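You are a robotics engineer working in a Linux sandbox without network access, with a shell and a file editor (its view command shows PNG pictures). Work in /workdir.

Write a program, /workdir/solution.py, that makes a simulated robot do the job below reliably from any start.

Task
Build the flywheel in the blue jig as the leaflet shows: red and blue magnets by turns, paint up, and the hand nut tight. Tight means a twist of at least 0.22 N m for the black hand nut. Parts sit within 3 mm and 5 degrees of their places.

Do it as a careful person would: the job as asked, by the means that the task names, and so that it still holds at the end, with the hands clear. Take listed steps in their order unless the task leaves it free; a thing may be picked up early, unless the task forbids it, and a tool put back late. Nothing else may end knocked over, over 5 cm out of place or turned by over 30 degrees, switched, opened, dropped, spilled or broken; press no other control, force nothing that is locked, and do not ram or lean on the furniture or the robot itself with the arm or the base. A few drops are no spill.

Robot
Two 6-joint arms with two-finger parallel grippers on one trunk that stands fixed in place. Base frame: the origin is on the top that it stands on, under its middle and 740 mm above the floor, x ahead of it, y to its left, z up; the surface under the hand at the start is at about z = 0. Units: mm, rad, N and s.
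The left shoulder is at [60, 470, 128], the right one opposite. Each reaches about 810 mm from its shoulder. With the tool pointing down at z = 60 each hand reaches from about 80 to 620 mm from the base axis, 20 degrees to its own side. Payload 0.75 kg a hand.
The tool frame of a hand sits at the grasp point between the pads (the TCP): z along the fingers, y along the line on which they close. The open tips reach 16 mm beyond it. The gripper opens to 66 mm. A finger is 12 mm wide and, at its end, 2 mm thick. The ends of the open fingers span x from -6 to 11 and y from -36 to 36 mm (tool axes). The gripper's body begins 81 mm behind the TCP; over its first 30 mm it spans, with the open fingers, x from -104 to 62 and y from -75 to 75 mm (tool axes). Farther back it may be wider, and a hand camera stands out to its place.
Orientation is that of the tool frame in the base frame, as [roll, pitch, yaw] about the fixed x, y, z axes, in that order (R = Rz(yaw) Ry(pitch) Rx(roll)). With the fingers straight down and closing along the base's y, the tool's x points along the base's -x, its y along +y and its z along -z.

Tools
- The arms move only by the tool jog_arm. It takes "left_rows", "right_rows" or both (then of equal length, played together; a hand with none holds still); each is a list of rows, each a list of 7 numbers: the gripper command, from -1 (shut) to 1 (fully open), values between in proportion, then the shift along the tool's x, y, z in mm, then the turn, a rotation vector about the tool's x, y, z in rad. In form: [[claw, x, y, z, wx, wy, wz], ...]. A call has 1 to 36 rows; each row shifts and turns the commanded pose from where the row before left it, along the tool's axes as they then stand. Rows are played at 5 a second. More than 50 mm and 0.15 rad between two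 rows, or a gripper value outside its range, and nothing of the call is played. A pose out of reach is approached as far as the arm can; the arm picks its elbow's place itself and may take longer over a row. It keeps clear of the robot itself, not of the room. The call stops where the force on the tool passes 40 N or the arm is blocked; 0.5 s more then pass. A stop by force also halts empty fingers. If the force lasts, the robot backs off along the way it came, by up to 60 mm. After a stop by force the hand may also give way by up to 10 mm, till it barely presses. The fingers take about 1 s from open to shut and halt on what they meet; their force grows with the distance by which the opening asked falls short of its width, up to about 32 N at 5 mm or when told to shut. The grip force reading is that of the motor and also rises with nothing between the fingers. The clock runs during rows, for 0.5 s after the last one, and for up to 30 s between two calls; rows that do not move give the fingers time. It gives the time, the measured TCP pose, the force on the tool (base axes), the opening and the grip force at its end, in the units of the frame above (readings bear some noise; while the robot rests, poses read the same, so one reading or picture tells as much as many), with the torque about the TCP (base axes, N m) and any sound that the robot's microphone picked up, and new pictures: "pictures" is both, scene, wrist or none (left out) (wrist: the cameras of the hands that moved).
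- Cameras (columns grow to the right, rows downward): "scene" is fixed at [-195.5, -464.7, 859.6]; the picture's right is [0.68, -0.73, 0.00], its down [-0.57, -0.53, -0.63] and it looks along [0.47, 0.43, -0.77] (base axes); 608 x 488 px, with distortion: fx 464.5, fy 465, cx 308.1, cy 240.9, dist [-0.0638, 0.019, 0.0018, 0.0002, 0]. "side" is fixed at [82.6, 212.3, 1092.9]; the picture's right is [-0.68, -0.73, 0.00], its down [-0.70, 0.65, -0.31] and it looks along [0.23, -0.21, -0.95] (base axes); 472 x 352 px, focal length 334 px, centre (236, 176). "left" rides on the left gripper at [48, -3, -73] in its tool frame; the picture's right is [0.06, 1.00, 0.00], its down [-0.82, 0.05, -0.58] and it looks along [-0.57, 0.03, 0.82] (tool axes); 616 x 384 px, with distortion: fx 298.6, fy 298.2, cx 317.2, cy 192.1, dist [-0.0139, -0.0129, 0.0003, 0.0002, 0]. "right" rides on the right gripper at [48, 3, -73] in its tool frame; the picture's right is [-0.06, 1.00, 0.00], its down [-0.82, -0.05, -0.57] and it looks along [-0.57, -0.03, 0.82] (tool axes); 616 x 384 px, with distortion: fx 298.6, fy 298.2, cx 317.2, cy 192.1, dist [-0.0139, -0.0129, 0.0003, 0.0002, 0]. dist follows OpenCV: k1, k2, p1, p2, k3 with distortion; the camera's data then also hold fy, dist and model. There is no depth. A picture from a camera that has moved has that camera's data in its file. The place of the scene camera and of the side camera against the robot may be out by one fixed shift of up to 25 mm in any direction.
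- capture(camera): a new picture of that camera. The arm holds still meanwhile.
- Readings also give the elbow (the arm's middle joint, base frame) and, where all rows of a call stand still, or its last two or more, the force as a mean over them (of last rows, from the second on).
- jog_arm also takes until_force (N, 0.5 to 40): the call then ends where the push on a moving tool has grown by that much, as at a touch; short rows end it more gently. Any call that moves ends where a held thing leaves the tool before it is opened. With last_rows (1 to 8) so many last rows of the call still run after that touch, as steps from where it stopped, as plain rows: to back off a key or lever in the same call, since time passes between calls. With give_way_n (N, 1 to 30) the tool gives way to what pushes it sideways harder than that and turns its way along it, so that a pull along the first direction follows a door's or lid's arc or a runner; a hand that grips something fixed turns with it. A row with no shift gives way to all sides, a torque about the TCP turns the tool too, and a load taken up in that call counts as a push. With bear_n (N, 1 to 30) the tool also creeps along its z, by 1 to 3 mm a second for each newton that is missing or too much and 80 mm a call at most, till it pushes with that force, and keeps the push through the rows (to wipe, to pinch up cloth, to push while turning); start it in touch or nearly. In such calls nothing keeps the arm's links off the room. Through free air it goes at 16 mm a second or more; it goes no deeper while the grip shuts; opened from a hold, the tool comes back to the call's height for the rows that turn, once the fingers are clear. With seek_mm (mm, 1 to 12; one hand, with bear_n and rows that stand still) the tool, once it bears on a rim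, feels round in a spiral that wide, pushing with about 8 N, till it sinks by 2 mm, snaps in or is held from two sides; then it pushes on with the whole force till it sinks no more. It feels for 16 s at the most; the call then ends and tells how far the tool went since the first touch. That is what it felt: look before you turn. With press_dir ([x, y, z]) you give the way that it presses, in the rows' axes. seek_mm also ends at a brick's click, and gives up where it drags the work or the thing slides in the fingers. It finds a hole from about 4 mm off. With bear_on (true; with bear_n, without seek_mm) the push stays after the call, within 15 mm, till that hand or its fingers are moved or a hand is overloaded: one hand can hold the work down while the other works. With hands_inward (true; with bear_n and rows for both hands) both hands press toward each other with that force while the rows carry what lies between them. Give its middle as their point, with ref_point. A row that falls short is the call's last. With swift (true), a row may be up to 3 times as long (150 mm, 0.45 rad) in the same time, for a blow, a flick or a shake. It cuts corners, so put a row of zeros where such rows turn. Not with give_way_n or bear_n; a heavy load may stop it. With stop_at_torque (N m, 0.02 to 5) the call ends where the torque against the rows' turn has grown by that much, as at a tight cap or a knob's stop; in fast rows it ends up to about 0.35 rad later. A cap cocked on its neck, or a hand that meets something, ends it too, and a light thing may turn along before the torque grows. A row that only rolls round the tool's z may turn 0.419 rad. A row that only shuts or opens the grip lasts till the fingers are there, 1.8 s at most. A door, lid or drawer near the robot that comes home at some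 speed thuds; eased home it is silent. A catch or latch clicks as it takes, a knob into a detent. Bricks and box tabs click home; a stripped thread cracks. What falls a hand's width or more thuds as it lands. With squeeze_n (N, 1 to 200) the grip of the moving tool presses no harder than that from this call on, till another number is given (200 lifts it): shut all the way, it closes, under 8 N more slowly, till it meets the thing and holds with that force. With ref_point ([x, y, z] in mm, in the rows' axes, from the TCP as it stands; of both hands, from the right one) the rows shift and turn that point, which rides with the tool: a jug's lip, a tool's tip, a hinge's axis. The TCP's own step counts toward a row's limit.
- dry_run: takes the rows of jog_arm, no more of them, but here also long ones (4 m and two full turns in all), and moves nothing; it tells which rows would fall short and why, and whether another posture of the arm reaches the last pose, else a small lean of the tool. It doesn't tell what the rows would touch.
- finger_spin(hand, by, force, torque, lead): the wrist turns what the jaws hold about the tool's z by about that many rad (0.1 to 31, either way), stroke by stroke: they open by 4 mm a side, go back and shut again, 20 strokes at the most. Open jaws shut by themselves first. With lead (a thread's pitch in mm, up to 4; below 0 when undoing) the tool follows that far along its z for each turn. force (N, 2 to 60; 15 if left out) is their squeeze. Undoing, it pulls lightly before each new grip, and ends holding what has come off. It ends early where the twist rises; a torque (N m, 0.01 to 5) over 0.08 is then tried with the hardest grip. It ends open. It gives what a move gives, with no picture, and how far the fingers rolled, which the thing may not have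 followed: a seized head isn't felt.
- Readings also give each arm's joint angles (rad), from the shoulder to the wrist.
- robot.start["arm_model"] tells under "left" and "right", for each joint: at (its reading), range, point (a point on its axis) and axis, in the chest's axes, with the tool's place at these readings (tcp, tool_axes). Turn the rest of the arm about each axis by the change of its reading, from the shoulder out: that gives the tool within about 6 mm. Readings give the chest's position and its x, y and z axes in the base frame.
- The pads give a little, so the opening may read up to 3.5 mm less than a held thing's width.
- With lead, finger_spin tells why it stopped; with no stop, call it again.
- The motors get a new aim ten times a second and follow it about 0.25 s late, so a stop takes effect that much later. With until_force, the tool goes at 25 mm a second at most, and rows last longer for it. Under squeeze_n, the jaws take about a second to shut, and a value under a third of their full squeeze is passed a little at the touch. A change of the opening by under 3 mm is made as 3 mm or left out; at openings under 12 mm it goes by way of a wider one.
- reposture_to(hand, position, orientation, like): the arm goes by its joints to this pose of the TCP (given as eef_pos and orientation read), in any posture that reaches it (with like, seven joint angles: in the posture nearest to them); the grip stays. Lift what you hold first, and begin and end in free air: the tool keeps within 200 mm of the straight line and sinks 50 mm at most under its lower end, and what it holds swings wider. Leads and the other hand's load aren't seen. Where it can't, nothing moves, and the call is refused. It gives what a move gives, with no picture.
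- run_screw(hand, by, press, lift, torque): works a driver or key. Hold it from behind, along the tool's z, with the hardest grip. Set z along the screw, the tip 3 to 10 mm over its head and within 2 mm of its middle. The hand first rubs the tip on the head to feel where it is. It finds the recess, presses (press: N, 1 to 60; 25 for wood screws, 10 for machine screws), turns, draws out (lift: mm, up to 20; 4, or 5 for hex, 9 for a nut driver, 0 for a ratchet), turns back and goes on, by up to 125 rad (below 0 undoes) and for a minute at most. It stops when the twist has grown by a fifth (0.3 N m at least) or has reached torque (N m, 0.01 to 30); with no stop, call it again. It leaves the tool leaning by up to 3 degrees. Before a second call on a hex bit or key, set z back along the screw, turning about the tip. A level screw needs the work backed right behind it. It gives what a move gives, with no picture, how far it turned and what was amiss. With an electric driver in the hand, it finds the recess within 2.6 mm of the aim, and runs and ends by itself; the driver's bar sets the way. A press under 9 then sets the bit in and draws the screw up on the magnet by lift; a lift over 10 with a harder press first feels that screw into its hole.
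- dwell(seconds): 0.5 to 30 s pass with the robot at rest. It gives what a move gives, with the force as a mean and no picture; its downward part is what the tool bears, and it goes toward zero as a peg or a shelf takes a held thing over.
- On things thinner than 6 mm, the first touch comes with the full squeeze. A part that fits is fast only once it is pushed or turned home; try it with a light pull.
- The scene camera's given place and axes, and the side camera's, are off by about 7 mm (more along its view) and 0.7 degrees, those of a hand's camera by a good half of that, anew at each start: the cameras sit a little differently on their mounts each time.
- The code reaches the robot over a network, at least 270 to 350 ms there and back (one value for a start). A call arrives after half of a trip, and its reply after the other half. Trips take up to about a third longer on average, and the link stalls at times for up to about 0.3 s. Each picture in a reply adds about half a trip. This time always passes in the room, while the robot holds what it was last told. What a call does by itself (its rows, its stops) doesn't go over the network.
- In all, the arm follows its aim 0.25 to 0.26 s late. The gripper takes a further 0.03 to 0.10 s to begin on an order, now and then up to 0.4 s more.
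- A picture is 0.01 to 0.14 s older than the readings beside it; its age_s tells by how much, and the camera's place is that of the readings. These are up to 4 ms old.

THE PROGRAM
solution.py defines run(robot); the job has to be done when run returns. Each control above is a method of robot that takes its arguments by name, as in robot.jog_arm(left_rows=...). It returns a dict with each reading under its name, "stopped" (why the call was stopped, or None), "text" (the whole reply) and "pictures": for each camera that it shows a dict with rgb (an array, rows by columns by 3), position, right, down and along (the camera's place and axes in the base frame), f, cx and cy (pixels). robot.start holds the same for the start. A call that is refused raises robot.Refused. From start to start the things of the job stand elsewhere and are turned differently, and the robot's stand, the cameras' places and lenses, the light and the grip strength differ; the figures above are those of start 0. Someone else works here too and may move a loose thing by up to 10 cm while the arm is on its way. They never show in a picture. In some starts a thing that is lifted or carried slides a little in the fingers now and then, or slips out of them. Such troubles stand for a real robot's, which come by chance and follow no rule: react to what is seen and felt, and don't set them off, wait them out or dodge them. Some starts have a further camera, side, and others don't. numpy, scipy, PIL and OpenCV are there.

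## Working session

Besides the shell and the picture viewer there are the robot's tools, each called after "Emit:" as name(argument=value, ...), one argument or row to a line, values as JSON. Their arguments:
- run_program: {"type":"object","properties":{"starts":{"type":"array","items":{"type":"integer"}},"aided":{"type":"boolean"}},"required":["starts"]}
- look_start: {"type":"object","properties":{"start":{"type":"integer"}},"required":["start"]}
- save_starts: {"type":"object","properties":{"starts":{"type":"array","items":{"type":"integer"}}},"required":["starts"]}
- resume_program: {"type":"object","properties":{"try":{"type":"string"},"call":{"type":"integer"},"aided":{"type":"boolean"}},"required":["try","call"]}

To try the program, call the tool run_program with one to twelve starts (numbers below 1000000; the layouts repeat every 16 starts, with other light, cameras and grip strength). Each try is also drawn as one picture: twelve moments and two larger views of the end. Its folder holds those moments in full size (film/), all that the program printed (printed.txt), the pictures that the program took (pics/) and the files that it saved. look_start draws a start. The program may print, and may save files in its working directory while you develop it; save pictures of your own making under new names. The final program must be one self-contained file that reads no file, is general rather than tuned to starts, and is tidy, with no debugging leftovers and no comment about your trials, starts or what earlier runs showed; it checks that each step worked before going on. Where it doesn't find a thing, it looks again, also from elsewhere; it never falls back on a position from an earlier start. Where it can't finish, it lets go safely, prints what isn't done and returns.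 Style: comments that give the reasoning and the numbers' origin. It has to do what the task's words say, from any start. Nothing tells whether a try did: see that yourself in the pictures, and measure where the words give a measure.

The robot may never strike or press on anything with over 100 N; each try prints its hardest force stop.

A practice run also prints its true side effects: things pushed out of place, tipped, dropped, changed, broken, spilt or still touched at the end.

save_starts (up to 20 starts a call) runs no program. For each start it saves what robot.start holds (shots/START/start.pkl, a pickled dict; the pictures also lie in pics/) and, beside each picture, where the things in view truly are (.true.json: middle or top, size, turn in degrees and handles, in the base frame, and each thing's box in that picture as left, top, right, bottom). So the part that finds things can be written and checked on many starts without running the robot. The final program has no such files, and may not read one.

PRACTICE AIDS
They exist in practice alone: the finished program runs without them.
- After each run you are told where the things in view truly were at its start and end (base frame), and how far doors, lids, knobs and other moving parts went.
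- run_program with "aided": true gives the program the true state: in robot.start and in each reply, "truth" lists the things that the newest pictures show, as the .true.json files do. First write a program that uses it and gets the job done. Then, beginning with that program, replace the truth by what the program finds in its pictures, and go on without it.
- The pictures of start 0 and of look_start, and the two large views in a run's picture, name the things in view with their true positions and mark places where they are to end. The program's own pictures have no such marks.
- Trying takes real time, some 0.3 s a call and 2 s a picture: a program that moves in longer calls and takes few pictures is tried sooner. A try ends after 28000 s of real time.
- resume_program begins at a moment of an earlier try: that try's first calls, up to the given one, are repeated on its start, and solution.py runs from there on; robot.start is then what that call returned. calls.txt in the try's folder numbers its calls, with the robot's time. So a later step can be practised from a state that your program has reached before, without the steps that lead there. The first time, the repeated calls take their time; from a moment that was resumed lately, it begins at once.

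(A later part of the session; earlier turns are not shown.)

```bash
cd /workdir; cat src/e_* src/f_*
```

```text
# -------------------------------------------------------------------- arms

class Trouble(Exception):
    """Something didn't work out, and may be tried again."""
    def __init__(self, text):  #DEV
        super().__init__(text)  #DEV
        log("trouble:", text)  #DEV


class Defeat(Exception):
    """There is nothing left to try."""


def read_pose(reply, hand):
    pose = shift(*reply[hand + "_eef_pos"])
    pose[:3, :3] = Rotation.from_euler("xyz", reply[hand + "_orientation"]).as_matrix()
    return pose


class Arm:
    """One arm's readings and commands.

    Each joint is a spring with friction. It sags under the weight on it, and it trails its command by a
    play against the way that it moves, so the commands lead by both. Rows are steps from a commanded pose
    that the robot doesn't tell; a Kalman filter keeps track of it by where the moves end."""

    # Fitted to several hundred moves with and without a load; in rad, or in rad per N m.
    PLAY, PLAY_RATE, DROOP, GIVE, SCATTER = 1e-3 * np.array([
        [2.4, 2.5, 0, 2.5, 4.5, 2.6],  # half the play ...
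        [0, 1.4, 1.6, 0, 0, 0],  # ... and how it grows with the torque
        [0, 2.4, 1.8, 0, 0, 0],  # sag under the arm's own weight, which the robot mostly makes up for
        [17, 4.3, 4, 25, 18, 80],  # sag under a load
        [.8, 1.5, 2.5, .8, 1.8, 1.2]])  # what is left unexplained after a slow move
    SMALLEST = 5e-4  # a joint that is this near its goal (rad) is better left alone
    # A row's limits are 50 mm and 0.15 rad, or 0.419 rad where it only rolls.
    ROW_SHIFT, ROW_TURN, ROW_ROLL = 48, .145, .4

    def __init__(self, hand, reply):
        self.hand, self.asked, self.load = hand, FULL_OPENING, []
        self.read(reply)
        self.start_anew()

    def read(self, reply):
        self.q = solve_joints(self.hand, read_pose(reply, self.hand))
        self.opening, self.twist = reply[self.hand + "_grip_width"], reply[self.hand + "_moment"][2]

    def yielding(self, q):
        """Each joint's sag and half its play."""
        own, load = weight_torques(self.hand, q), weight_torques(self.hand, q, self.load)
        return self.DROOP * own + self.GIVE * load, self.PLAY + self.PLAY_RATE * abs(own + load)

    def start_anew(self):
        """At the start and after a stop, all that is known is that each joint rests within its play."""
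        sag, play = self.yielding(self.q)
        J = jacobian(self.hand, self.q) * (play + 2e-3)
        self.sent, self.doubt = forward(self.hand, self.q - sag), J @ J.T

    def timed(self, path, pace):
        """The path's joints row by row, at up to `pace` mm a row. The arm slows for corners, which it
        would else cut, and comes to rest gently so that it doesn't run on."""
        poses = forward(self.hand, path)
        steps = difference(poses[:-1], poses[1:])
        # Turns of the tool and of the arm's heavy joints count as lengths, too.
        lengths = np.max([norm(steps[:, :3]), 340 * norm(steps[:, 3:]), 250 * abs(np.diff(path, axis=0))[:, :3].max(1)], 0)
        way, moving = np.r_[0, np.cumsum(lengths)], norm(steps[:, :3]) > .05
        directions = unit(steps[moving, :3])
        corners = way[:-1][moving][1:][(directions[1:] * directions[:-1]).sum(1) < .7]
        along = np.linspace(0, way[-1] + 1e-6, 200)
        squares = [25 + 30 * along, 4 + 10 * along[::-1], *(64 + 30 * abs(along - corner) for corner in corners)]
        times = np.cumsum(along[1] / np.minimum(np.sqrt(np.min(squares, 0)), pace))
        at = np.interp(np.linspace(times[0], times[-1], int(times[-1]) + 2), times, along)
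        return np.array([np.interp(at, way, joint) for joint in path.T]).T

    def steps(self, path, pace):
        """The rows' shifts and turns that take the joints' readings along the path. The first row only takes
        up the play. A joint that needn't move is held in the middle of its play, where it exerts no force."""
        targets = self.timed(np.vstack([self.q, path]), pace)
        away = abs(targets - self.q) > self.SMALLEST
        targets = np.where(away.any(0), targets, self.q)
        self.before, self.way = self.q, np.sign(targets - self.q)[away.argmax(0), range(6)]
        commands = [solve_joints(self.hand, self.sent)]
        for before, target, sag, play in zip([self.q, *targets], targets, *self.yielding(targets)):
            self.way = np.clip(self.way + (target - before) / self.SMALLEST, -1, 1)
            command = target - sag + self.way * play
            command[2] = max(command[2], ELBOW_OFFSET + .05)
            step = difference(*forward(self.hand, np.array([commands[-1], command])))
            pieces = int(1.05 * max(norm(step[:3]) / self.ROW_SHIFT, norm(step[3:]) / self.ROW_TURN)) + 1
            commands += list(np.linspace(commands[-1], command, pieces + 1)[1:])
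        poses = np.vstack([[self.sent], forward(self.hand, np.array(commands[1:]))])
        self.goal = targets[-1]  #DEV
        # A turn that the command is out by becomes a shift over the way, and the model errs anew in a new posture.
        lever, J = np.eye(6), jacobian(self.hand, targets[-1]) * self.SCATTER
        lever[:3, 3:] = np.cross(poses[-1, :3, 3] - poses[0, :3, 3], np.eye(3))
        self.doubt = lever @ self.doubt @ lever.T + J @ J.T * min(.1 + 2 * abs(targets - self.q).max(), 1)
        self.sent = poses[-1]
        return difference(np.eye(4), inverse(poses[:-1]) @ poses[1:])

    def learn(self, pace):
        """Takes in where a move ended that touched nothing. Only a joint at the end of its play tells
        anything, and after a fast move it may have run on."""
        moved = self.q - self.before
        way = np.where(self.way == 0, np.sign(moved) * (abs(moved) > 2 * self.SMALLEST), self.way)
        sag, play = self.yielding(self.q)
        scatter = self.SCATTER * (1 + pace / 40) + .03 * (1 - abs(way))
        H = np.linalg.inv(jacobian(self.hand, self.q))
        gain = self.doubt @ H.T @ np.linalg.inv(H @ self.doubt @ H.T + np.diag(scatter ** 2))
        self.sent = nudged(self.sent, gain @ (self.q - sag + way * play - solve_joints(self.hand, self.sent)))
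        self.doubt = self.doubt - gain @ H @ self.doubt


class View:
    """A hand camera's picture with the readings that go with it."""

    def __init__(self, calibration, arm, data):
        self.calibration, self.hand, self.q, self.opening = calibration, arm.hand, arm.q, arm.opening
        self.data, self.picture = data, Picture(data)
        self.mount = calibration.mount(self.hand)
        for corners in finger_hulls(self.opening):
            self.picture.cover(apply(inverse(self.mount), corners))
        self.update()

    def update(self):
        """Places the camera by the calibration as it now stands."""
        self.tool = self.calibration.tool(self.hand, self.q)
        self.picture.pose = self.tool @ self.calibration.mount(self.hand)
        return self

    def sighting(self, members, screens=()):
        return Sighting(self.picture, self.picture.pose, members, screens)

    def in_hand(self, shape, screens):
        screens = [(finger_shape(self.opening), np.eye(4))] + [(s, inverse(self.tool) @ pose) for s, pose in screens]
        return Sighting(self.picture, self.mount, shape, screens, held=True)

    def share(self, shape, pose):
        """How much of the shape's edges would lie in the free part of the picture."""
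        return self.picture.sees(apply(pose, shape.edges[:, :3])).mean()

    def doubt(self, point, name=None):
        """How far off the calibration may put a thing seen at this point."""
        return self.calibration.doubt(self.hand, self.q, apply(inverse(self.picture.pose), point), name)


class Rig:
    """The robot, moved in true poses."""

    def __init__(self, robot):
        self.robot, start = robot, robot.start
        self.arms = {hand: Arm(hand, start) for hand in SIDE}
        self.calibration = Calibration({hand: inverse(read_pose(start, hand)) @ Picture(start["pictures"][hand]).pose
                                        for hand in SIDE})
        self.view = None

    def place_camera(self, hand, data):
        """Finds where the camera sits from the open fingers in its picture; it is most off along its view."""
        mount = self.calibration.nominal[hand]
        sighting = Sighting(Picture(data), mount, finger_shape(self.arms[hand].opening), held=True)
        found = sighting.search([shift(*mount[:3, 2] * k) for k in range(-24, 25, 2)], 14, keep=3)
        fit = max((sighting.refine(pose, spread(6, 6, .5, .5), np.eye(4), COARSE[2:]) for _, pose in found),
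                  key=lambda f: f.support)
        if fit.support > .8:
            self.calibration.add_fingers(hand, sighting, fit)
            self.calibration.solve(3)
        return fit.support > .8

    def tool(self, hand):
        return self.calibration.tool(hand, self.arms[hand].q)

    def take_in(self, hand, reply):
        for arm in self.arms.values():
            arm.read(reply)
        if hand in (reply.get("pictures") or {}):
            if self.view:
                self.view.picture.forget()
            self.view = View(self.calibration, self.arms[hand], reply["pictures"][hand])

    def send(self, hand, steps, look=False, **stops):
        """Plays these steps with the grip as last asked for. Returns whether one of the given stops ended them."""
        arm = self.arms[hand]
        rows = np.c_[np.full(len(steps), np.clip(2 * arm.asked / FULL_OPENING - 1, -1, 1)), steps].tolist()
        for first in range(0, len(rows), 36):
            shown = {"pictures": "wrist"} if look and first + 36 >= len(rows) else {}
            try:
                reply = self.robot.jog_arm(**{hand + "_rows": rows[first:first + 36]}, **shown, **stops)
            except self.robot.Refused as refusal:
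                arm.start_anew()
                raise Trouble(f"a move was refused: {refusal}") from None
            self.take_in(hand, reply)
            if reply["stopped"]:
                arm.start_anew()
                if stops and "torque" in reply["stopped"]:
                    return True
                raise Trouble(f"the arm stopped: {reply['stopped']}")
        return False

    def follow(self, hand, path, pace, opening=None, look=False, touching=False):
        """Moves along a path of joint readings. `touching`: the hand or its load may meet something."""
        arm = self.arms[hand]
        arm.asked = arm.asked if opening is None else opening
        # The arm follows 0.25 s late and a picture is up to 0.14 s old, so give both a row to come to rest.
        rows = np.vstack([arm.steps(path, pace), np.zeros((int(look), 6))])
        self.send(hand, rows, look)
        log("    move", len(rows), "miss", pose_text(difference(forward(hand, arm.goal), forward(hand, arm.q))), "dq", ((arm.q - arm.goal) * 1e3).round(1), "way", arm.way.round(1), "w", arm.opening, level=2)  #DEV
        if not touching:
            arm.learn(pace)

    def straight(self, hand, poses, pace, **options):
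        """Moves the tool in straight lines through these poses."""
        poses = [self.tool(hand), *np.reshape(poses, (-1, 4, 4))]
        tools = [nudged(a, difference(a, b) * k / 6) for a, b in zip(poses, poses[1:]) for k in range(1, 7)]
        path = self.calibration.joints(hand, np.array(tools))
        if joint_margin(path[-1]) < -.05 or abs(np.diff(path, axis=0)).max() > 1:
            raise Trouble("a pose is out of reach")
        self.follow(hand, path, pace, **options)

    def roll(self, hand, angle, lead=0., pace=1., look=False, **stops):
        """Turns the last joint alone, at that share of its full pace, and follows a thread of that lead (mm a turn)."""
        arm, count = self.arms[hand], int(abs(angle) / (pace * Arm.ROW_ROLL)) + 1
        step = np.array([0, 0, lead / (2 * np.pi), 0, 0, 1]) * angle
        arm.sent = arm.sent @ shift(z=step[2]) @ rot(2, angle)
        return self.send(hand, np.vstack([np.tile(step / count, (count, 1)), np.zeros(6)]), look, **stops)

    def grip(self, hand, opening, look=False):
        """Moves the fingers alone and returns the opening that they come to."""
        self.arms[hand].asked = opening
        self.send(hand, np.zeros((1, 6)), look)
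        return self.arms[hand].opening

    def look(self, hand):
        self.grip(hand, self.arms[hand].asked, look=True)
        return self.view


# ------------------------------------------------------------------- parts

def turns(n, period=2 * np.pi):
    return rot(2, np.arange(n) * period / n)


@dataclass
class Hold:
    """A way to grip: the point between the pads and the closing line's azimuths, in the part's frame;
    the width there, and how far below that point the tips reach."""
    point: tuple
    width: float
    dip: float
    azimuths: tuple = (0, 180)
    round_axis: bool = False  # the point goes round with the azimuth
    seats: bool = True  # the part can be set in with this hold
    cost: float = 0.
    spins: bool = False  # the part has to sit on the tool's own axis


@dataclass(eq=False)
class Kind:
    """A sort of part. The heights are those over its seat."""
    name: str
    shape: Shape
    tint: str  # the colour to search for, if it has one
    symmetry: int  # how many turns make it look and fit the same
    holds: list
    mass: float  # kg, from the arm's sag
    hover: float  # the part and the fingers are clear of everything
    entry: float  # it meets its tight fit
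    drop: float = 0.  # it is let go
    tumbled: tuple = ()  # the ways it can lie, other than upright
    mark: np.ndarray = None  # the few edges that tell its sixths of a turn apart
    tops: np.ndarray = None  # points at which it can be pressed home
    patience: int = 12  # how often it is tried in its fit before it is gripped anew

    @property
    def large(self):
        return self.shape.radius > 30

    def rise(self, pose):
        """How high the highest point of its underside is, in a pose that is about upright."""
        return (apply(pose, self.shape.corners)[:, 2] - self.shape.corners[:, 2]).max()

    def looks(self, step, attitude=None):
        """Poses about the vertical through its middle that cover the ways it can look, `step` mm apart at its rim."""
        symmetry = self.symmetry if attitude is None else 1
        count = 1 if symmetry == ROUND else int(np.clip(2 * np.pi / symmetry * self.shape.radius / step, 3, 72))
        attitude = np.eye(4) if attitude is None else attitude
        lowest = apply(attitude, self.shape.corners)[:, 2].min()
        return turns(count, 2 * np.pi / symmetry) @ shift(*-apply(attitude, self.shape.middle)[:2], -lowest) @ attitude

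    def leaning(self, pose, angles=(10, 20)):
        """The pose tipped every way by these angles (degrees), with its lowest point kept as high as it is."""
        poses = np.array([nudged(pose, np.r_[0, 0, 0, a * DEG * axis], self.shape.middle) for a in angles for axis in ring_of(1, 0, 8)])
        lowest = apply(poses, self.shape.corners)[..., 2].min(1)
        return shift(z=apply(pose, self.shape.corners)[:, 2].min() - lowest) @ poses

    def turned(self, sighting, pose):
        """The pose turned by the sixths that put the part's mark where the picture shows it."""
        if self.mark is None:
            return pose
        sighting = copy(sighting)
        sighting.members = [(self.shape.marked(self.mark), np.eye(4))]
        log("     marks", np.array([sighting.slide(p, .1)[0] for p in pose @ turns(6)]), level=2)  #DEV
        return max(pose @ turns(6), key=lambda turned: sighting.slide(turned, .1)[0])


ROUND, ALL_ROUND, NOTCHES = 24, range(0, 360, 15), range(30, 360, 60)


def wall_holds(radius, z, width, dip, azimuths=ALL_ROUND):
    """Holds on a ring's wall, with the camera on either side."""
    return [Hold((radius * s, 0, z), width, dip, tuple(a + 90 - 90 * s for a in azimuths), round_axis=True) for s in (1, -1)]


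def ring_of(radius, z, count, first=0.):
    return apply(rot(2, first * DEG) @ turns(count), (radius, 0, z))


def magnet_kind(colour):
    # The outer finger can't enter the cup, so a magnet is held by its top and falls the last half of its height.
    return Kind(colour + " magnet", magnet_shape(colour), colour, 1,
                [Hold((0, 0, 20.5), 6.2, 3.5), Hold((.3, 0, 14), 32.7, 5, (90, 270), seats=False, cost=1)],
                mass=.03, hover=42, entry=28.5, drop=13, tumbled=tuple(rot(1, np.array([90, -90, 180]) * DEG)),
                tops=ring_of(-.5, 24, 1))


KINDS = {kind.name: kind for kind in (
    Kind("cup", CUP, "brass", 2, wall_holds(53.85, 17, 3.3, 7), mass=.57, hover=66, entry=5.7, mark=PIN_HOLES,
         tops=ring_of(27, 4, 6)),
    Kind("cage", CAGE, "green", 8, wall_holds(43.6, 22, 2, 3.5, range(0, 360, 45)), mass=.02, hover=45, entry=30, drop=5,
         tops=ring_of(43.6, 26, 8, 22.5)),
    Kind("bar", BAR, "orange", 2, [Hold((x, 0, 7), 24, 4, (90, 270), cost=abs(x) / 15) for x in (0, -20, 20)],
         mass=.08, hover=38, entry=24, tops=ring_of(22, 12, 2)),
    magnet_kind("red"), magnet_kind("blue"),
    Kind("hub", HUB, "grey", 1, [Hold((0, 0, 16), 31, 6, ALL_ROUND)], mass=.22, hover=62, entry=23, mark=KEYWAY,
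         tops=ring_of(28, 5, 6)),
    Kind("nut", NUT, "black", 6, [Hold((0, 0, 17), 34.5, 8, NOTCHES, spins=True), Hold((0, 0, 17), 34.5, 7, NOTCHES, seats=False)],
         mass=.03, hover=26, entry=10.7, drop=8),
    Kind("liner", LINER, None, ROUND, wall_holds(43.75, 15.2, 7.4, 2.5), mass=.02, hover=32, entry=14.5, drop=4,
         tops=ring_of(44, 16, 12)),
    Kind("rivet", RIVET, None, ROUND, [Hold((0, 0, 19.5), 11, 4.5, ALL_ROUND)], mass=.01, hover=34, entry=17, drop=4,
         tumbled=tuple(rot(1, np.array([80, 180]) * DEG)), tops=ring_of(0, 22, 1), patience=6))}


@dataclass(eq=False)
class Part:
    """`pose` is in the base frame for a loose part, in the jig's for a seated one, and in the tool's for a held one."""
    kind: Kind
    pose: np.ndarray
    likeness: float = 1.
    tries: int = 0  # at taking it up
    hold: Hold = None  # while it is held
    misses: int = 0  # at setting it in with this hold, or at finding it in its seat
    shunned: tuple = ()  # grips or views that have been tried
    seat: np.ndarray = None  # where the leaflet has it, once it is over its seat or in it
    firm: bool = False  # it has been felt to be home, or tight
    checked: bool = False  # it has been seen to be

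    def middle(self):
        return apply(self.pose, self.kind.shape.middle)

    def corners(self):
        return apply(self.pose, self.kind.shape.corners)

    def settle(self, pose):
        """Notes where in its play a part sits in its seat."""
        self.pose = shift(*pose[:2, 3], self.seat[2, 3]) @ rot(2, heading(pose))


@dataclass
class Step:
    """A step of the leaflet: a kind of part, its seats in the jig's frame, and the part that guides them."""
    name: str
    seats: np.ndarray
    guide: str = None


POCKETS = turns(8) @ shift(POCKET_RADIUS, 0, DISC_TOP + 5.5)
STEPS = [
    Step("cup", shift(z=[DISC_TOP])),
    Step("hub", shift(z=[DISC_TOP + 4])),
    # Opposite holes come first, as two rivets then line up the rest.
    Step("rivet", rot(2, np.array([90, 270, 30, 210, 150, 330]) * DEG) @ shift(27, 0, DISC_TOP - 8), "hub"),
    Step("cage", shift(z=[DISC_TOP + 4]), "cup"),
    Step("red magnet", POCKETS[0::2], "cage"),
    Step("blue magnet", POCKETS[1::2], "cage"),
    Step("liner", shift(z=[DISC_TOP + 15.5]), "cage"),
    Step("bar", shift(z=[DISC_TOP + 31.8]) @ rot(2, 90 * DEG)),
    Step("nut", shift(z=[DISC_TOP + 43.8]))]
```

```bash
cd /workdir; cat src/g_*
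```

```text
# ------------------------------------------------------------------- bench

def post(radius, height):
    return Shape([tube(0, radius, 0, height)], [arc(radius, z, step=radius / 3) for z in (0, height)])


# The robot's own feet, and the pole in its middle.
ROBOT_PARTS = [(post(52, 110), np.eye(4)), (post(35, 500), np.eye(4))] + [
    (shape, shift(*at[:2])) for at in SHOULDER.values() for shape in (post(108, 14), post(72, 130))]
# The parts lie within this box round the jig. Beyond it are the wall and other people's benches.
AREA = np.array([[-330, -540], [390, 500]])
WALLS = Shape([block(415, 999, -999, 999, 0, 999), block(250, 999, -999, -640, 0, 400)])


def peaks(image, least):
    """Pixel positions of the local maxima over `least`, highest first."""
    rows, columns = np.nonzero((image >= cv2.dilate(image, np.ones((7, 7)))) & (image > least))
    return np.c_[columns, rows][np.argsort(-image[rows, columns])]


def blobs(picture, evidence, radius, least=25):
    """Where the evidence gathers in patches the size of a thing with this radius (mm), on the table."""
    scale = picture.focal[0] / norm(picture.ground(picture.centre, 0) - picture.pose[:3, 3]).clip(120, 1200)
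    step = int(1 + radius * scale / 12)
    small = cv2.resize(evidence, None, fx=1 / step, fy=1 / step, interpolation=cv2.INTER_AREA).astype(np.float32)
    return (peaks(cv2.GaussianBlur(small, (0, 0), .6 * radius * scale / step), least) + .5) * step - .5


class Bench:
    """Where everything is, as far as it has been seen."""

    def __init__(self, calibration):
        self.calibration = calibration
        self.fixtures = {}  # shapes by name; the calibration keeps their places
        self.leaflet = None
        self.loose, self.seated = [], []
        self.mistaken = []  # parts that a closer look didn't bear out

    def jig(self):
        return self.calibration.place("jig")

    def assembly(self, but=None):
        return [(JIG, np.eye(4))] + [(part.kind.shape, part.pose) for part in self.seated if part is not but]

    def built(self, but=None):
        """The jig with all that is in it, in the base frame."""
        return [(shape, self.jig() @ pose) for shape, pose in self.assembly(but)]

    def guide(self, step):
        return next((part for part in self.seated if part.kind.name == step.guide), None)

    def offset(self, step):
        """How far the part that guides a step's parts, and with it their seats, is from where the leaflet has it."""
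        guide = self.guide(step)
        return guide.pose @ inverse(guide.seat) if guide else np.eye(4)

    def free_seats(self, step):
        """The step's free seats, in each turn that fits."""
        taken = [part.seat for part in self.seated if part.kind.name == step.name]
        free = [seat for seat in step.seats if all(norm((seat - other)[:3, 3]) > 1 for other in taken)]
        free = free[:max(DEV_LIMITS.get(step.name, 99) - len(taken), 0)]  #DEV
        return (np.reshape(free, (-1, 1, 4, 4)) @ turns(KINDS[step.name].symmetry)).reshape(-1, 4, 4)

    @contextmanager
    def without(self, part):
        """The bench as it will be once that part has been taken."""
        loose, self.loose = self.loose, [other for other in self.loose if other is not part]
        yield
        self.loose = loose

    def racks(self):
        return [(shape, self.calibration.place(name)) for name, shape in self.fixtures.items() if name != "jig"]

    def furniture(self):
        """What never holds a part. Until the leaflet is found it is taken to stand as near as it can."""
        if "jig" not in self.fixtures:
            return ROBOT_PARTS
        return ROBOT_PARTS + [(LEAFLET, self.jig() @ shift(190) if self.leaflet is None else self.leaflet)]

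    def obstacles(self, but=None):
        found = self.furniture() + self.racks() + [(p.kind.shape, p.pose) for p in self.loose if p is not but]
        if "jig" in self.fixtures:
            found += self.built(but) + [(WALLS, self.jig())]
        return found

    def screens(self, point, but=None):
        """What may hide a thing at this point."""
        return [(shape, pose) for shape, pose in self.obstacles(but)
                if norm(apply(pose, shape.middle) - point) < shape.radius + 50 and shape is not WALLS]

    def hidden(self, points, eye, but=None):
        """Which of the points something hides from the eye."""
        hidden = np.zeros(len(points), bool)
        for shape, pose in self.obstacles(but):
            back = inverse(pose)
            hidden |= shape.hides(apply(back, points), apply(back, eye))
        return hidden

    def holds(self, point):
        local = apply(inverse(self.jig()), point)[:2]
        return (AREA[0] < local).all() and (local < AREA[1]).all()

    def tops(self, points):
        """How high the jig, what is in it or a rack stands under each of these points."""
        heights = np.arange(1, 75)
        columns = (points[:, None] * (1, 1, 0) + np.outer(heights - .5, UP)).reshape(-1, 3)
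        solid = np.zeros(len(columns), bool)
        for shape, pose in self.built() + self.racks():
            if norm((points - apply(pose, shape.middle))[:, :2]).min() < shape.bound:
                solid |= shape.distance(apply(inverse(pose), columns)) < 0
        return (solid.reshape(len(points), -1) * heights).max(1)

    def floors(self, point, thin):
        """The heights at which a part could rest near this point. A thin one stands in
        a rack's slot, which is as deep as the rack's flanges are high."""
        around = point + grid([-7, 0, 7], [-7, 0, 7], [0])
        tops = self.tops(around)
        for shape, pose in self.racks() * thin:
            tops[shape.distance(apply(inverse(pose), around * (1, 1, 0) + UP)) < 0] = FLANGE_TOP
        return np.unique(tops)

    def sight(self, view, name, screens=(), but=None):
        """Fits a fixed thing, the jig with all that is in it, where the calibration expects it."""
        shape, pose = self.fixtures[name], self.calibration.place(name)
        sighting = view.update().sighting(self.assembly(but) if name == "jig" else shape, screens)
        doubt = 2 * view.doubt(apply(pose, shape.middle), name) + spread(1, .7, .2, .3)
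        rough = doubt[2] > 5
        poses = [shift(z=h * doubt[2]) @ pose @ rot(2, a * doubt[5]) for h, a in grid(*[(-.7, 0, .7) if rough else [0]] * 2)]
        fits = [sighting.refine(start, doubt, pose, COARSE if rough else FINE)
                for _, start in sighting.search(poses, 1.3 * norm(doubt[:2 + rough]), keep=2)]
        return sighting, max(fits, key=lambda fit: fit.support)

    def measure(self, view, name):
        """Takes a fixed thing into the calibration if it shows well in the view."""
        if view.update().share(self.fixtures[name], self.calibration.place(name)) < .4:
            return False
        sighting, fit = self.sight(view, name)
        log("  measure", name, view.hand, "%.2f %.2f" % (fit.support, fit.seen))  #DEV
        if fit.support < .6 or fit.seen < .4:
            return False
        self.calibration.add(view.hand, view.q, sighting, fit, name)
        self.calibration.solve(2)
        return True

    def spot_jig(self, picture):
        """The jig's pose in a picture from any camera, as (support, pose). Of the two ways
        round that it looks alike, it stands with its key toward the worker."""
        sighting, best = Sighting(picture, picture.pose, JIG), (0, None)
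        for uv in blobs(picture, picture.colour("blue") * picture.free, 80)[:4]:
            point = picture.ground(uv, PLATE_TOP)
            pose = sighting.search(shift(*point[:2]) @ rot(2, -np.pi / 2) @ turns(30, np.pi), 80)[0][1]
            fit = sighting.refine(pose, spread(20, 20, 3, 4), tolerances=COARSE)
            if fit.seen > .55 and fit.support > best[0] and 100 < point[0] < 550 and abs(point[1]) < 400:
                best = fit.support, shift(*fit.pose[:2, 3]) @ rot(2, heading(fit.pose))
        picture.forget()
        return best

    def add_fixture(self, name, shape, pose):
        self.fixtures[name] = shape
        self.calibration.add_place(name, pose)

    def find_leaflet(self, views):
        """The leaflet stands somewhere behind the jig, facing the worker."""
        middle, found = self.jig() @ shift(220), []
        poses = [middle @ shift(0, y) @ rot(2, a * DEG) for y, a in grid([-70, 0, 70], range(-10, 11, 2))]
        for view in views:
            if view.update().share(LEAFLET, middle) > .3:
                sighting = view.sighting(LEAFLET)
                likeness, pose = sighting.search(poses, 60)[0]
                found.append((likeness, sighting.refine(pose, spread(10, 1, .3, 2), tolerances=COARSE).pose))
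                view.picture.forget()
        likeness, pose = max(found, key=lambda f: f[0], default=(0, None))
        if likeness > .3:
            self.leaflet = pose

    def find_rack(self, views, name, shape):
        """The racks are cream and screwed down square to the jig."""
        found = []
        for view in views:
            picture, sighting = view.update().picture, view.sighting(shape)
            for uv in blobs(picture, picture.colour("cream") * self.unexplained(view), shape.radius * .7, 15)[:3]:
                point = picture.ground(uv, RACK_TOP)
                if self.holds(point) and all(rack.distance(apply(inverse(at), point)) > 10 for rack, at in self.racks()):
                    likeness, pose = sighting.search([shift(*point[:2]) @ rot(2, heading(self.jig()))], 60)[0]
                    fit = sighting.refine(pose, spread(3, 2, .5, 2))
                    found.append((likeness * fit.support * (fit.seen > .55), fit.pose))
            picture.forget()
        mark, pose = max(found, key=lambda f: f[0], default=(0, None))
        if mark > .3:
            self.add_fixture(name, shape, pose)

    def unexplained(self, view, jig_known=True):
        """The pixels that show neither the fingers nor anything known."""
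        picture, mask = view.picture, view.picture.free.copy()
        for shape, pose in self.furniture() + [(p.kind.shape, p.pose) for p in self.loose] + self.built() * jig_known:
            picture.cover(apply(inverse(picture.pose) @ pose, shape.corners), mask, 3)
        return mask

    def clutter(self, view, mask):
        """How surely each pixel of the mask lies among edges of all directions that no fixed thing accounts for."""
        picture, mask = view.picture, mask.copy()
        for shape, pose in self.racks():
            for screw in shape.screws:
                picture.cover(apply(inverse(picture.pose) @ pose, arc(4.5, screw[2], *screw[:2])[:, :3]), mask, 1)
        for members, pose in self.racks() + [(self.assembly(), self.jig())]:
            sighting = view.sighting(members)
            uv, normals = sighting.drawn(pose, sighting.edges(pose))
            for ends in (uv[:, None] + normals[:, None, ::-1] * [[-4, 4], [4, -4]])[picture.inside(uv)]:
                cv2.polylines(mask, [ends.round().astype(np.int32)], False, 0, 4)
        mask = cv2.erode(mask, np.ones((3, 3)))
        # Grain gives weak edges everywhere; only what stands out of it counts.
        pairs = [cv2.subtract(np.maximum(*picture.edge_maps[k:k + 2]), 70) * mask for k in range(0, DIRECTIONS, 2)]
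        near = np.sort([cv2.GaussianBlur(cv2.dilate(pair, np.ones((5, 5))), (0, 0), 3) for pair in pairs], 0)
        return (near[0] // 2 + near[1] // 2) * mask

    def hints(self, view, kind, thorough):
        """Places at which this view may show a part of the kind. A thorough search includes the jig."""
        picture, shape, mask = view.picture, kind.shape, self.unexplained(view)
        radius, height = norm(shape.corners[:, :2]).max(), shape.middle[2]
        if kind.large and not kind.tint:  # a smooth, pale ring gives no hint, so every place is tried
            points = apply(self.jig(), grid(*(np.arange(*ends, radius) for ends in AREA.T), [height]))
            points = list(points[picture.sees(points)])
        else:
            evidence = picture.colour(kind.tint) * mask if kind.tint else self.clutter(view, mask)
            points = [picture.ground(uv, height) for uv in blobs(picture, evidence, radius, 8 if kind.large else 20)[:10]]
        if thorough and view.share(JIG, self.jig()) > .2:
            for uv in blobs(picture, self.clutter(view, self.unexplained(view, False) - mask), radius, 12)[:8]:
                ray = np.array([picture.ground(uv, z) for z in range(74, 0, -2)])
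                points.append(ray[np.argmax(ray[:, 2] < self.tops(ray) + 6)])
        return [p for p in points if self.holds(p) and norm(p - picture.pose[:3, 3]) < 520]

    def standings(self, kind, point, attitude):
        """For each floor near the point, poses that cover the ways a part may look there, upright or in that attitude."""
        looks = kind.looks(5, attitude)
        return [shift(*point[:2], z) @ looks for z in self.floors(point, attitude is None and bool(kind.tumbled))]

    def possible(self, kind, pose):
        """Whether there is room for a part of the kind."""
        corners = apply(pose, kind.shape.corners)
        solid = self.furniture() + self.built() + self.racks() * kind.large
        return all(shape.distance(apply(inverse(at), corners)).min() > -6 for shape, at in solid)

    def candidates(self, view, kind, thorough=False):
        """What looks like a part of the kind in this view, as (likeness, pose, view). A thorough search includes tumbled ones."""
        shape, found = kind.shape, []
        for point in self.hints(view.update(), kind, thorough):
            sighting = view.sighting(shape, self.screens(point))
            for attitude in (None, *kind.tumbled * thorough):
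                likeness, pose = sighting.search(np.vstack(self.standings(kind, point, attitude)), .6 * shape.radius + 4)[0]
                if likeness > .12 and self.possible(kind, pose):
                    found.append((likeness * (1 if attitude is None else .9), pose, view))
        view.picture.forget()
        return found

    def judge(self, kind, candidates, views):
        """The candidates as parts, the likeliest first. Each is judged by all the views
        that have a free sight of it, since stains and shadows fit in few."""
        shape, parts = kind.shape, []
        for likeness, pose, source in sorted(candidates, key=lambda f: -f[0])[:40]:
            point = apply(pose, shape.middle)
            done = parts + [part for part in self.mistaken + self.loose if part.kind is kind]
            if any(norm((part.middle() - point)[:2]) < .6 * shape.radius + 4 for part in done):
                continue
            screens, marks = self.screens(point), [.3]
            for view in views:
                sighting = view.sighting(shape, screens)
                near = norm(point - sighting.eye) < 520
                if view is source or near and view.share(shape, pose) > .9 and len(sighting.edges(pose)) > 15:
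                    marks.append(sighting.slide(pose, 3 + 2 * norm((view.doubt(point) + source.doubt(point))[:3]))[0])
            parts.append(Part(kind, pose, (np.mean(marks) + likeness) / 2))
        for view in views:
            view.picture.forget()
        return [part for part in sorted(parts, key=lambda p: -p.likeness) if part.likeness > .22]

    def scan(self, views, kind, wanted):
        """Takes the likeliest parts of the kind in these views into the list of loose ones."""
        self.loose += self.judge(kind, [found for view in views for found in self.candidates(view, kind)], views)[:wanted]
```

```bash
cd /workdir; cat src/h_*
```

```text
# ---------------------------------------------------------------- planning

SLACK = .07  # the hand may lean 4 degrees more than meant, so what is far from the tips needs more room
LONGEST_REACH = 594.  # of the wrist from the shoulder, with the elbow still a little bent
RELEASE = 4.  # how far the fingers open to let go; less than 3 mm isn't carried out
VIEW_RAY = np.array([-np.sin(22 * DEG), 0, np.cos(22 * DEG)])  # the middle of what the fingers leave free


def swept_points(opening, held=None):
    """Points of the hand and of what it holds, each with the room that it needs."""
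    points = hand_points(opening)
    points = np.c_[points, SLACK * (TIP - points[:, 2])]
    return points if held is None else np.vstack([points, np.c_[held.corners(), np.zeros(len(held.corners()))][::2]])


def clearance(tools, points, obstacles, table=0., enough=20):
    """For each pose of the tool, how near these points of it come to the table or an obstacle."""
    world, slack = apply(tools, points[:, :3]), points[:, 3] + np.zeros((len(tools), 1))
    room, low, high = world[..., 2] - table, world.min((0, 1)), world.max((0, 1))
    for shape, pose in obstacles:
        middle, bound = apply(pose, shape.middle), shape.bound + enough
        if norm(np.clip(middle, low, high) - middle) < bound:
            near = world[..., 2] < apply(pose, shape.corners)[:, 2].max() + enough + slack if bound < 1e3 else room < 1e4
            near[near] = norm(world[near] - middle) < bound + slack[near]
            room[near] = np.minimum(room[near], shape.distance(apply(inverse(pose), world[near])))
    return (room - slack).min(-1)


def lean_cost(tools):
    return ((np.pi - tilt(tools)) / (25 * DEG)) ** 2


def shoulder_load(hand, kind, poses):
    return 9.81e-3 * kind.mass * norm((poses[..., :3, 3] - SHOULDER[hand])[..., :2])


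def room_cost(room, least=.4, wanted=4.5):
    return np.where(room < least, np.inf, 3 * np.clip(1 - room / wanted, 0, 1) ** 2)


def cheapest(costs, extra, batch=60, budget=900):
    """The index with the least sum of `costs` and `extra(indices)`, and that sum. `extra` is slow
    and never negative, so it is asked only about those that can still win by a margin."""
    order, best = np.argsort(costs), (None, np.inf)
    for first in range(0, len(order), batch):
        some = order[first:first + batch]
        some = some[costs[some] < best[1] - .1]
        if not len(some) or first > budget and best[0] is not None:
            break
        totals = costs[some] + extra(some)
        if totals.min() < best[1]:
            best = some[totals.argmin()], totals.min()
    return best


def hold_poses(hold, part, pitches):
    """The tool's poses for a hold, at each pitch about each of its closing lines that lies about level."""
    turned = part.pose @ rot(2, np.array(hold.azimuths) * DEG)
    turned = turned[abs(turned[:, 2, 0]) < max(.15, abs(turned[:, 2, 0]).min() + .01)]
    points = apply(turned, hold.point) if hold.round_axis else apply(part.pose, hold.point) + np.zeros((len(turned), 1))
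    y = turned[:, :3, 0]
    z = unit(y * y[:, 2:] - UP)
    level = shift(*points.T)
    level[:, :3, :3] = np.stack([np.cross(y, z), y, z], -1)
    if hold.spins:
        return level @ shift(z=hold.dip - TIP)
    # The lowest corner of the pad lies `dip` under the point, though above the part's floor, and the
    # point is midway across the pad at its height.
    dip = np.clip(points[:, 2] - part.corners()[:, 2].min() - .8, 1, hold.dip)[:, None]
    c, s = np.cos(pitches), np.sin(pitches)
    corner = np.where(s > 0, PAD_FAR, PAD_NEAR)
    near = dip / (c + NEAR_SLOPE * s)
    far = dip / (c - FAR_SLOPE * s)
    across = np.minimum(dip / (abs(s) + 1e-9), PAD_NEAR - PAD_FAR)  # along the tip's edge, then up the other side
    near = np.where(s > 0, near * (1 - across * abs(s) / dip), near)
    far = np.where(s > 0, far, far * (1 - across * abs(s) / dip))
    x = corner + np.where(s > 0, across, -across) / 2 + (NEAR_SLOPE * near - FAR_SLOPE * far) / 2
    return (level[:, None] @ rot(1, pitches) @ shift(-x, 0, (near + far) / 2 - TIP)).reshape(-1, 4, 4)


@dataclass
class Plan:
    """How a part is taken and where it is put."""
    hand: str
    hold: Hold
    grip: np.ndarray  # the tool's pose in the part's frame
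    opening: float
    goal: int  # which of the poses asked for
    cost: float
    spot: np.ndarray = None  # where it is stood on the table, if it doesn't go straight to its seat


class Planner:
    def __init__(self, calibration, bench):
        self.calibration, self.bench = calibration, bench

    def posture_cost(self, hand, tools, rises=(0, 40), burden=0.):
        """Near its limits an arm follows badly, and a strongly turned wrist is the least well calibrated.
        The shoulder stalls at about 12 N m, of which `burden` comes from the load."""
        q = self.calibration.joints(hand, shift(z=np.array(rises))[:, None] @ tools)
        margin = joint_margin(q).min(0)
        folded = np.clip(1 - to_polar(q[0])[:, 1] / 200, 0, 1)
        strain = np.maximum(weight_torques(hand, q[0])[:, 1] + burden - 10, 0) / 1.6
        return np.where((margin < .06) | (strain > 1), np.inf, 3 * np.clip(1 - margin / .4, 0, 1) ** 2 + 8 * folded ** 2
                        + 3 * strain ** 2 + .5 * (q[0, :, 5] / np.pi) ** 2 + .3 * q[0, :, 3] ** 2)

    def grips(self, hand, part, seating):
        """The ways in which the hand can take the part, as (cost, hold, opening, tool in the part's frame).
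        Of those that the part's symmetry makes the same, only the best is kept."""
        if part.hold:
            return [(0, part.hold, part.hold.width, inverse(part.pose))] * (part.hold.seats or not seating)
        upright, burden = tilt(part.pose) < 20 * DEG, shoulder_load(hand, part.kind, part.pose)
        pitches = (np.arange(-40, 41, 10) if upright else np.arange(-50, 51, 4)) * DEG
        obstacles, found = self.bench.obstacles(but=part) + [(part.kind.shape, part.pose)], {}
        for number, hold in enumerate(part.kind.holds):
            tools = hold_poses(hold, part, pitches)
            slope = abs(tools[:, 2, 1])
            costs = hold.cost + lean_cost(tools) + 6 * slope + self.posture_cost(hand, tools, burden=burden)
            for tried in part.shunned:
                costs += 2 * (norm(difference(tried, tools)[:, 3:]) < .6)
            costs[slope > .75] = np.inf
            tools, costs = tools[costs < np.inf], costs[costs < np.inf]
            if not len(tools) or seating and not hold.seats:
                continue
            grips = inverse(part.pose) @ tools
            azimuths = np.arctan2(grips[:, 1, 1], grips[:, 0, 1]) + .01
            keys = np.c_[azimuths % (2 * np.pi / part.kind.symmetry) // .26, np.arctan2(grips[:, 2, 0], -grips[:, 2, 2]) // .06 + .5]
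            for gap in (5, 2.5):
                # The tips may come right down to the table; the soft arm takes no harm from a touch.
                rooms = clearance(tools, swept_points(hold.width + 2 * gap), obstacles, table=-3)
                for key, cost, grip in zip(keys, costs + room_cost(rooms), grips):
                    if cost < found.get((number, *key), (np.inf,))[0]:
                        found[(number, *key)] = cost, hold, hold.width + 2 * gap, grip
                tight = rooms < 2
                tools, costs, keys, grips = tools[tight], costs[tight], keys[tight], grips[tight]
                if not tight.any():
                    break
        return list(found.values())

    def plan(self, hand, part, goals, goal_costs, seating):
        """The best way for the hand to bring the part into one of these poses, or None."""
        grips = self.grips(hand, part, seating)
        if not grips:
            return None
        tools = (goals @ np.array([g[3] for g in grips])[:, None]).reshape(-1, 4, 4)
        costs = (np.array([g[0] for g in grips])[:, None] + goal_costs).ravel() + lean_cost(tools)
        worth = np.argsort(costs)[:6000]
        worth = worth[tilt(tools[worth]) > np.pi - 52 * DEG]
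        if not len(worth):
            return None
        burdens = shoulder_load(hand, part.kind, goals)[worth % len(goals)]
        costs = costs[worth] + self.posture_cost(hand, tools[worth], burden=burdens)
        obstacles = self.bench.obstacles(but=part)

        def tightness(some):
            widths = np.array([grips[i // len(goals)][1].width for i in worth[some]])
            rooms = np.zeros(len(some))
            for width in set(widths):
                same = widths == width
                rooms[same] = clearance(tools[worth[some[same]]], swept_points(width + RELEASE), obstacles, table=-3)
            return room_cost(rooms)

        best, cost = cheapest(costs, tightness)
        if best is not None:
            _, hold, opening, grip = grips[worth[best] // len(goals)]
            return Plan(hand, hold, grip, opening, worth[best] % len(goals), cost)

    def free_spots(self, hands, radius, but=None):
        """Places on the table, the best first, with room for a part and in easy reach of these hands."""
        jig = self.bench.jig()
        spots = apply(jig, grid(range(-240, 200, 15), range(-400, 460, 15), [1]))
        rooms = clearance(shift(*spots.T), np.zeros((1, 4)), self.bench.obstacles(but), table=-1e3, enough=radius + 60)
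        reach = np.array([norm(spots - SHOULDER[hand] * (1, 1, 0)) for hand in hands])
        costs = (norm(spots - jig[:3, 3]) / 400 + 3 * np.clip(1 - (rooms - radius) / 60, 0, 1) ** 2
                 + (np.clip(abs(reach - 380) - 90, 0, None) ** 2).sum(0) / 50 ** 2)
        costs[rooms < radius + 9] = np.inf
        chosen = []
        for i in np.argsort(costs)[:400]:
            if costs[i] < np.inf and all(norm(spots[i] - spot) > 40 for spot in chosen):
                chosen.append(spots[i] - UP)
        return chosen[:8]

    def stagings(self, hand, part, attitude=None):
        """Yields plans that put the part on a free place, upright or in that attitude."""
        kind = part.kind
        for spot in self.free_spots({hand, "right"}, norm(kind.shape.corners[:, :2]).max(), part):
            poses = shift(*spot) @ turns(18) @ kind.looks(99, attitude)[0]
            plan = self.plan(hand, part, poses, np.zeros(len(poses)), False)
            if plan:
                plan.spot = poses[plan.goal]
                yield plan

    def camera_poses(self, hand, point, distances, yaws, pitches):
        """Tool poses that show the point in the free part of the picture, and their distances."""
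        distance, yaw, pitch = grid(distances, yaws, pitches).T
        target = self.calibration.mount(hand)[:3, 3] + distance[:, None] * VIEW_RAY
        return shift(*point) @ downward(yaw, pitch) @ shift(*-target.T), distance

    def view_pose(self, hand, points, distance, like, but=None, slant=0., unlike=()):
        """A pose from which to see the points from about that far, turned as nearly as may be like `like`.
        The line of sight leans by `slant` or more, and differs from those of the cameras `unlike`."""
        middle = points.mean(0)
        tools, distances = self.camera_poses(hand, middle, distance * np.array([1, 1.25, 1.6, 2.1, 2.7]),
                                             np.arange(0, 360, 15) * DEG, np.arange(-20, 61, 10) * DEG)
        eyes = apply(tools, self.calibration.mount(hand)[:3, 3])
        costs = (self.posture_cost(hand, tools, [0]) + 5 * np.log(distances / distance) + lean_cost(tools) / 4
                 + norm(difference(like, tools)[:, 3:]) * (.7 if slant else 2)
                 + 12 * np.maximum(slant - np.arccos(unit(eyes - middle)[:, 2]), 0))
        for camera in unlike:
            costs += 8 * np.maximum(.8 - norm(unit(eyes - middle) - unit(camera[:3, 3] - middle)), 0)
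        obstacles = self.bench.obstacles(but)

        def blocked(some):
            hidden = np.array([self.bench.hidden(points, eye, but).mean() for eye in eyes[some]])
            return room_cost(clearance(tools[some], swept_points(FULL_OPENING), obstacles, table=15), 8, 20) + 6 * hidden

        best = cheapest(costs, blocked, batch=8)[0]
        return None if best is None else tools[best]

    def press_pose(self, hand, point, but):
        """A pose in which the tips of the shut fingers are on the point, or None."""
        tools = shift(*point) @ downward(*grid(np.arange(0, 360, 15), [-10, 0, 10]).T * DEG) @ shift(-PAD_MIDDLE, 0, -TIP)
        rooms = clearance(shift(z=2) @ tools, swept_points(0), self.bench.obstacles(but))
        costs = self.posture_cost(hand, tools) + 4 * lean_cost(tools) + room_cost(rooms, -1, 2.5)
        return tools[costs.argmin()] if costs.min() < np.inf else None

    def lookouts(self, hand, height):
        """Poses all over the hand's reach from which to search the table."""
        bearing, r, yaw, pitch = grid(np.arange(-100, 101, 14) * DEG, range(140, 600, 65),
                                      np.array([-80, -40, 0, 40, 80]) * DEG, np.array([-22, 5]) * DEG).T
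        tools = shift(*SHOULDER[hand][:2], height) @ rot(2, bearing) @ shift(r) @ downward(yaw, pitch)
        tools = tools[self.posture_cost(hand, tools, [0]) < 2]
        return tools[clearance(tools, swept_points(FULL_OPENING), self.bench.obstacles()) > 15]

    def raised(self, hand, tool, points, level):
        """Joints along a straight rise that takes all the points above `level`; at full stretch the wrist draws in."""
        rise = max(0, level - apply(tool, points[:, :3])[:, 2].min())
        tools = shift(z=np.linspace(0, rise, 5)) @ tool
        wrists = tools[:, :3, 3] - HAND_LENGTH * tool[:3, 2] - SHOULDER[hand]
        excess = norm(wrists[:, :2]) - np.sqrt(np.maximum(max(LONGEST_REACH, norm(wrists[0])) ** 2 - wrists[:, 2] ** 2, 0))
        tools[:, :2, 3] -= unit(wrists[:, :2]) * np.maximum(excess, 0)[:, None]
        return self.calibration.joints(hand, tools)

    def route(self, hand, start, goal, points):
        """Joints along a way from one pose to the other: up, across as low as is clear, and down.
        The lowest level passes over any part that hasn't been seen; low is best for one that slips."""
        obstacles, best = [(shape.filled, pose) for shape, pose in self.bench.obstacles()], (-np.inf, None)
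        for level in (48, 80, 102, 140, 200, 290):
            up, down = (self.raised(hand, tool, points, level) for tool in (start, goal))
            ends = to_polar(np.array([up[-1], down[-1]]))
            along = np.linspace(0, 1, 5 + int(abs(ends[1] - ends[0]) @ (500, 1, 1, 50, 100, 50) / 16))[:, None]
            for pull in (0, 90, 200):
                polar = ends[0] + along * (ends[1] - ends[0])
                polar[:, 1] -= np.minimum(pull, np.maximum(polar[:, 1] - 180, 0)) * np.minimum(np.sin(np.pi * along[:, 0]) * 1.5, 1)
                across = from_polar(polar)
                rooms = clearance(self.calibration.tool(hand, across), points, obstacles, table=24)
                if joint_margin(across).min() < min(0, joint_margin(across[[0, -1]]).min()) - .01:
                    continue
                # Beside a tall thing, no level gives more room than the ends have.
                ends_room = rooms[[0, -1]].min() if level > 100 else np.inf
                if rooms.min() > max(min(12, ends_room - 1), 0):
                    return np.vstack([up, across, down[::-1]])
                if rooms.min() > max(best[0], min(0, ends_room - 2)) + 1:
                    best = rooms.min(), np.vstack([up, across, down[::-1]])
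        if best[1] is None:
            raise Trouble("there is no clear way")
        return best[1]
```

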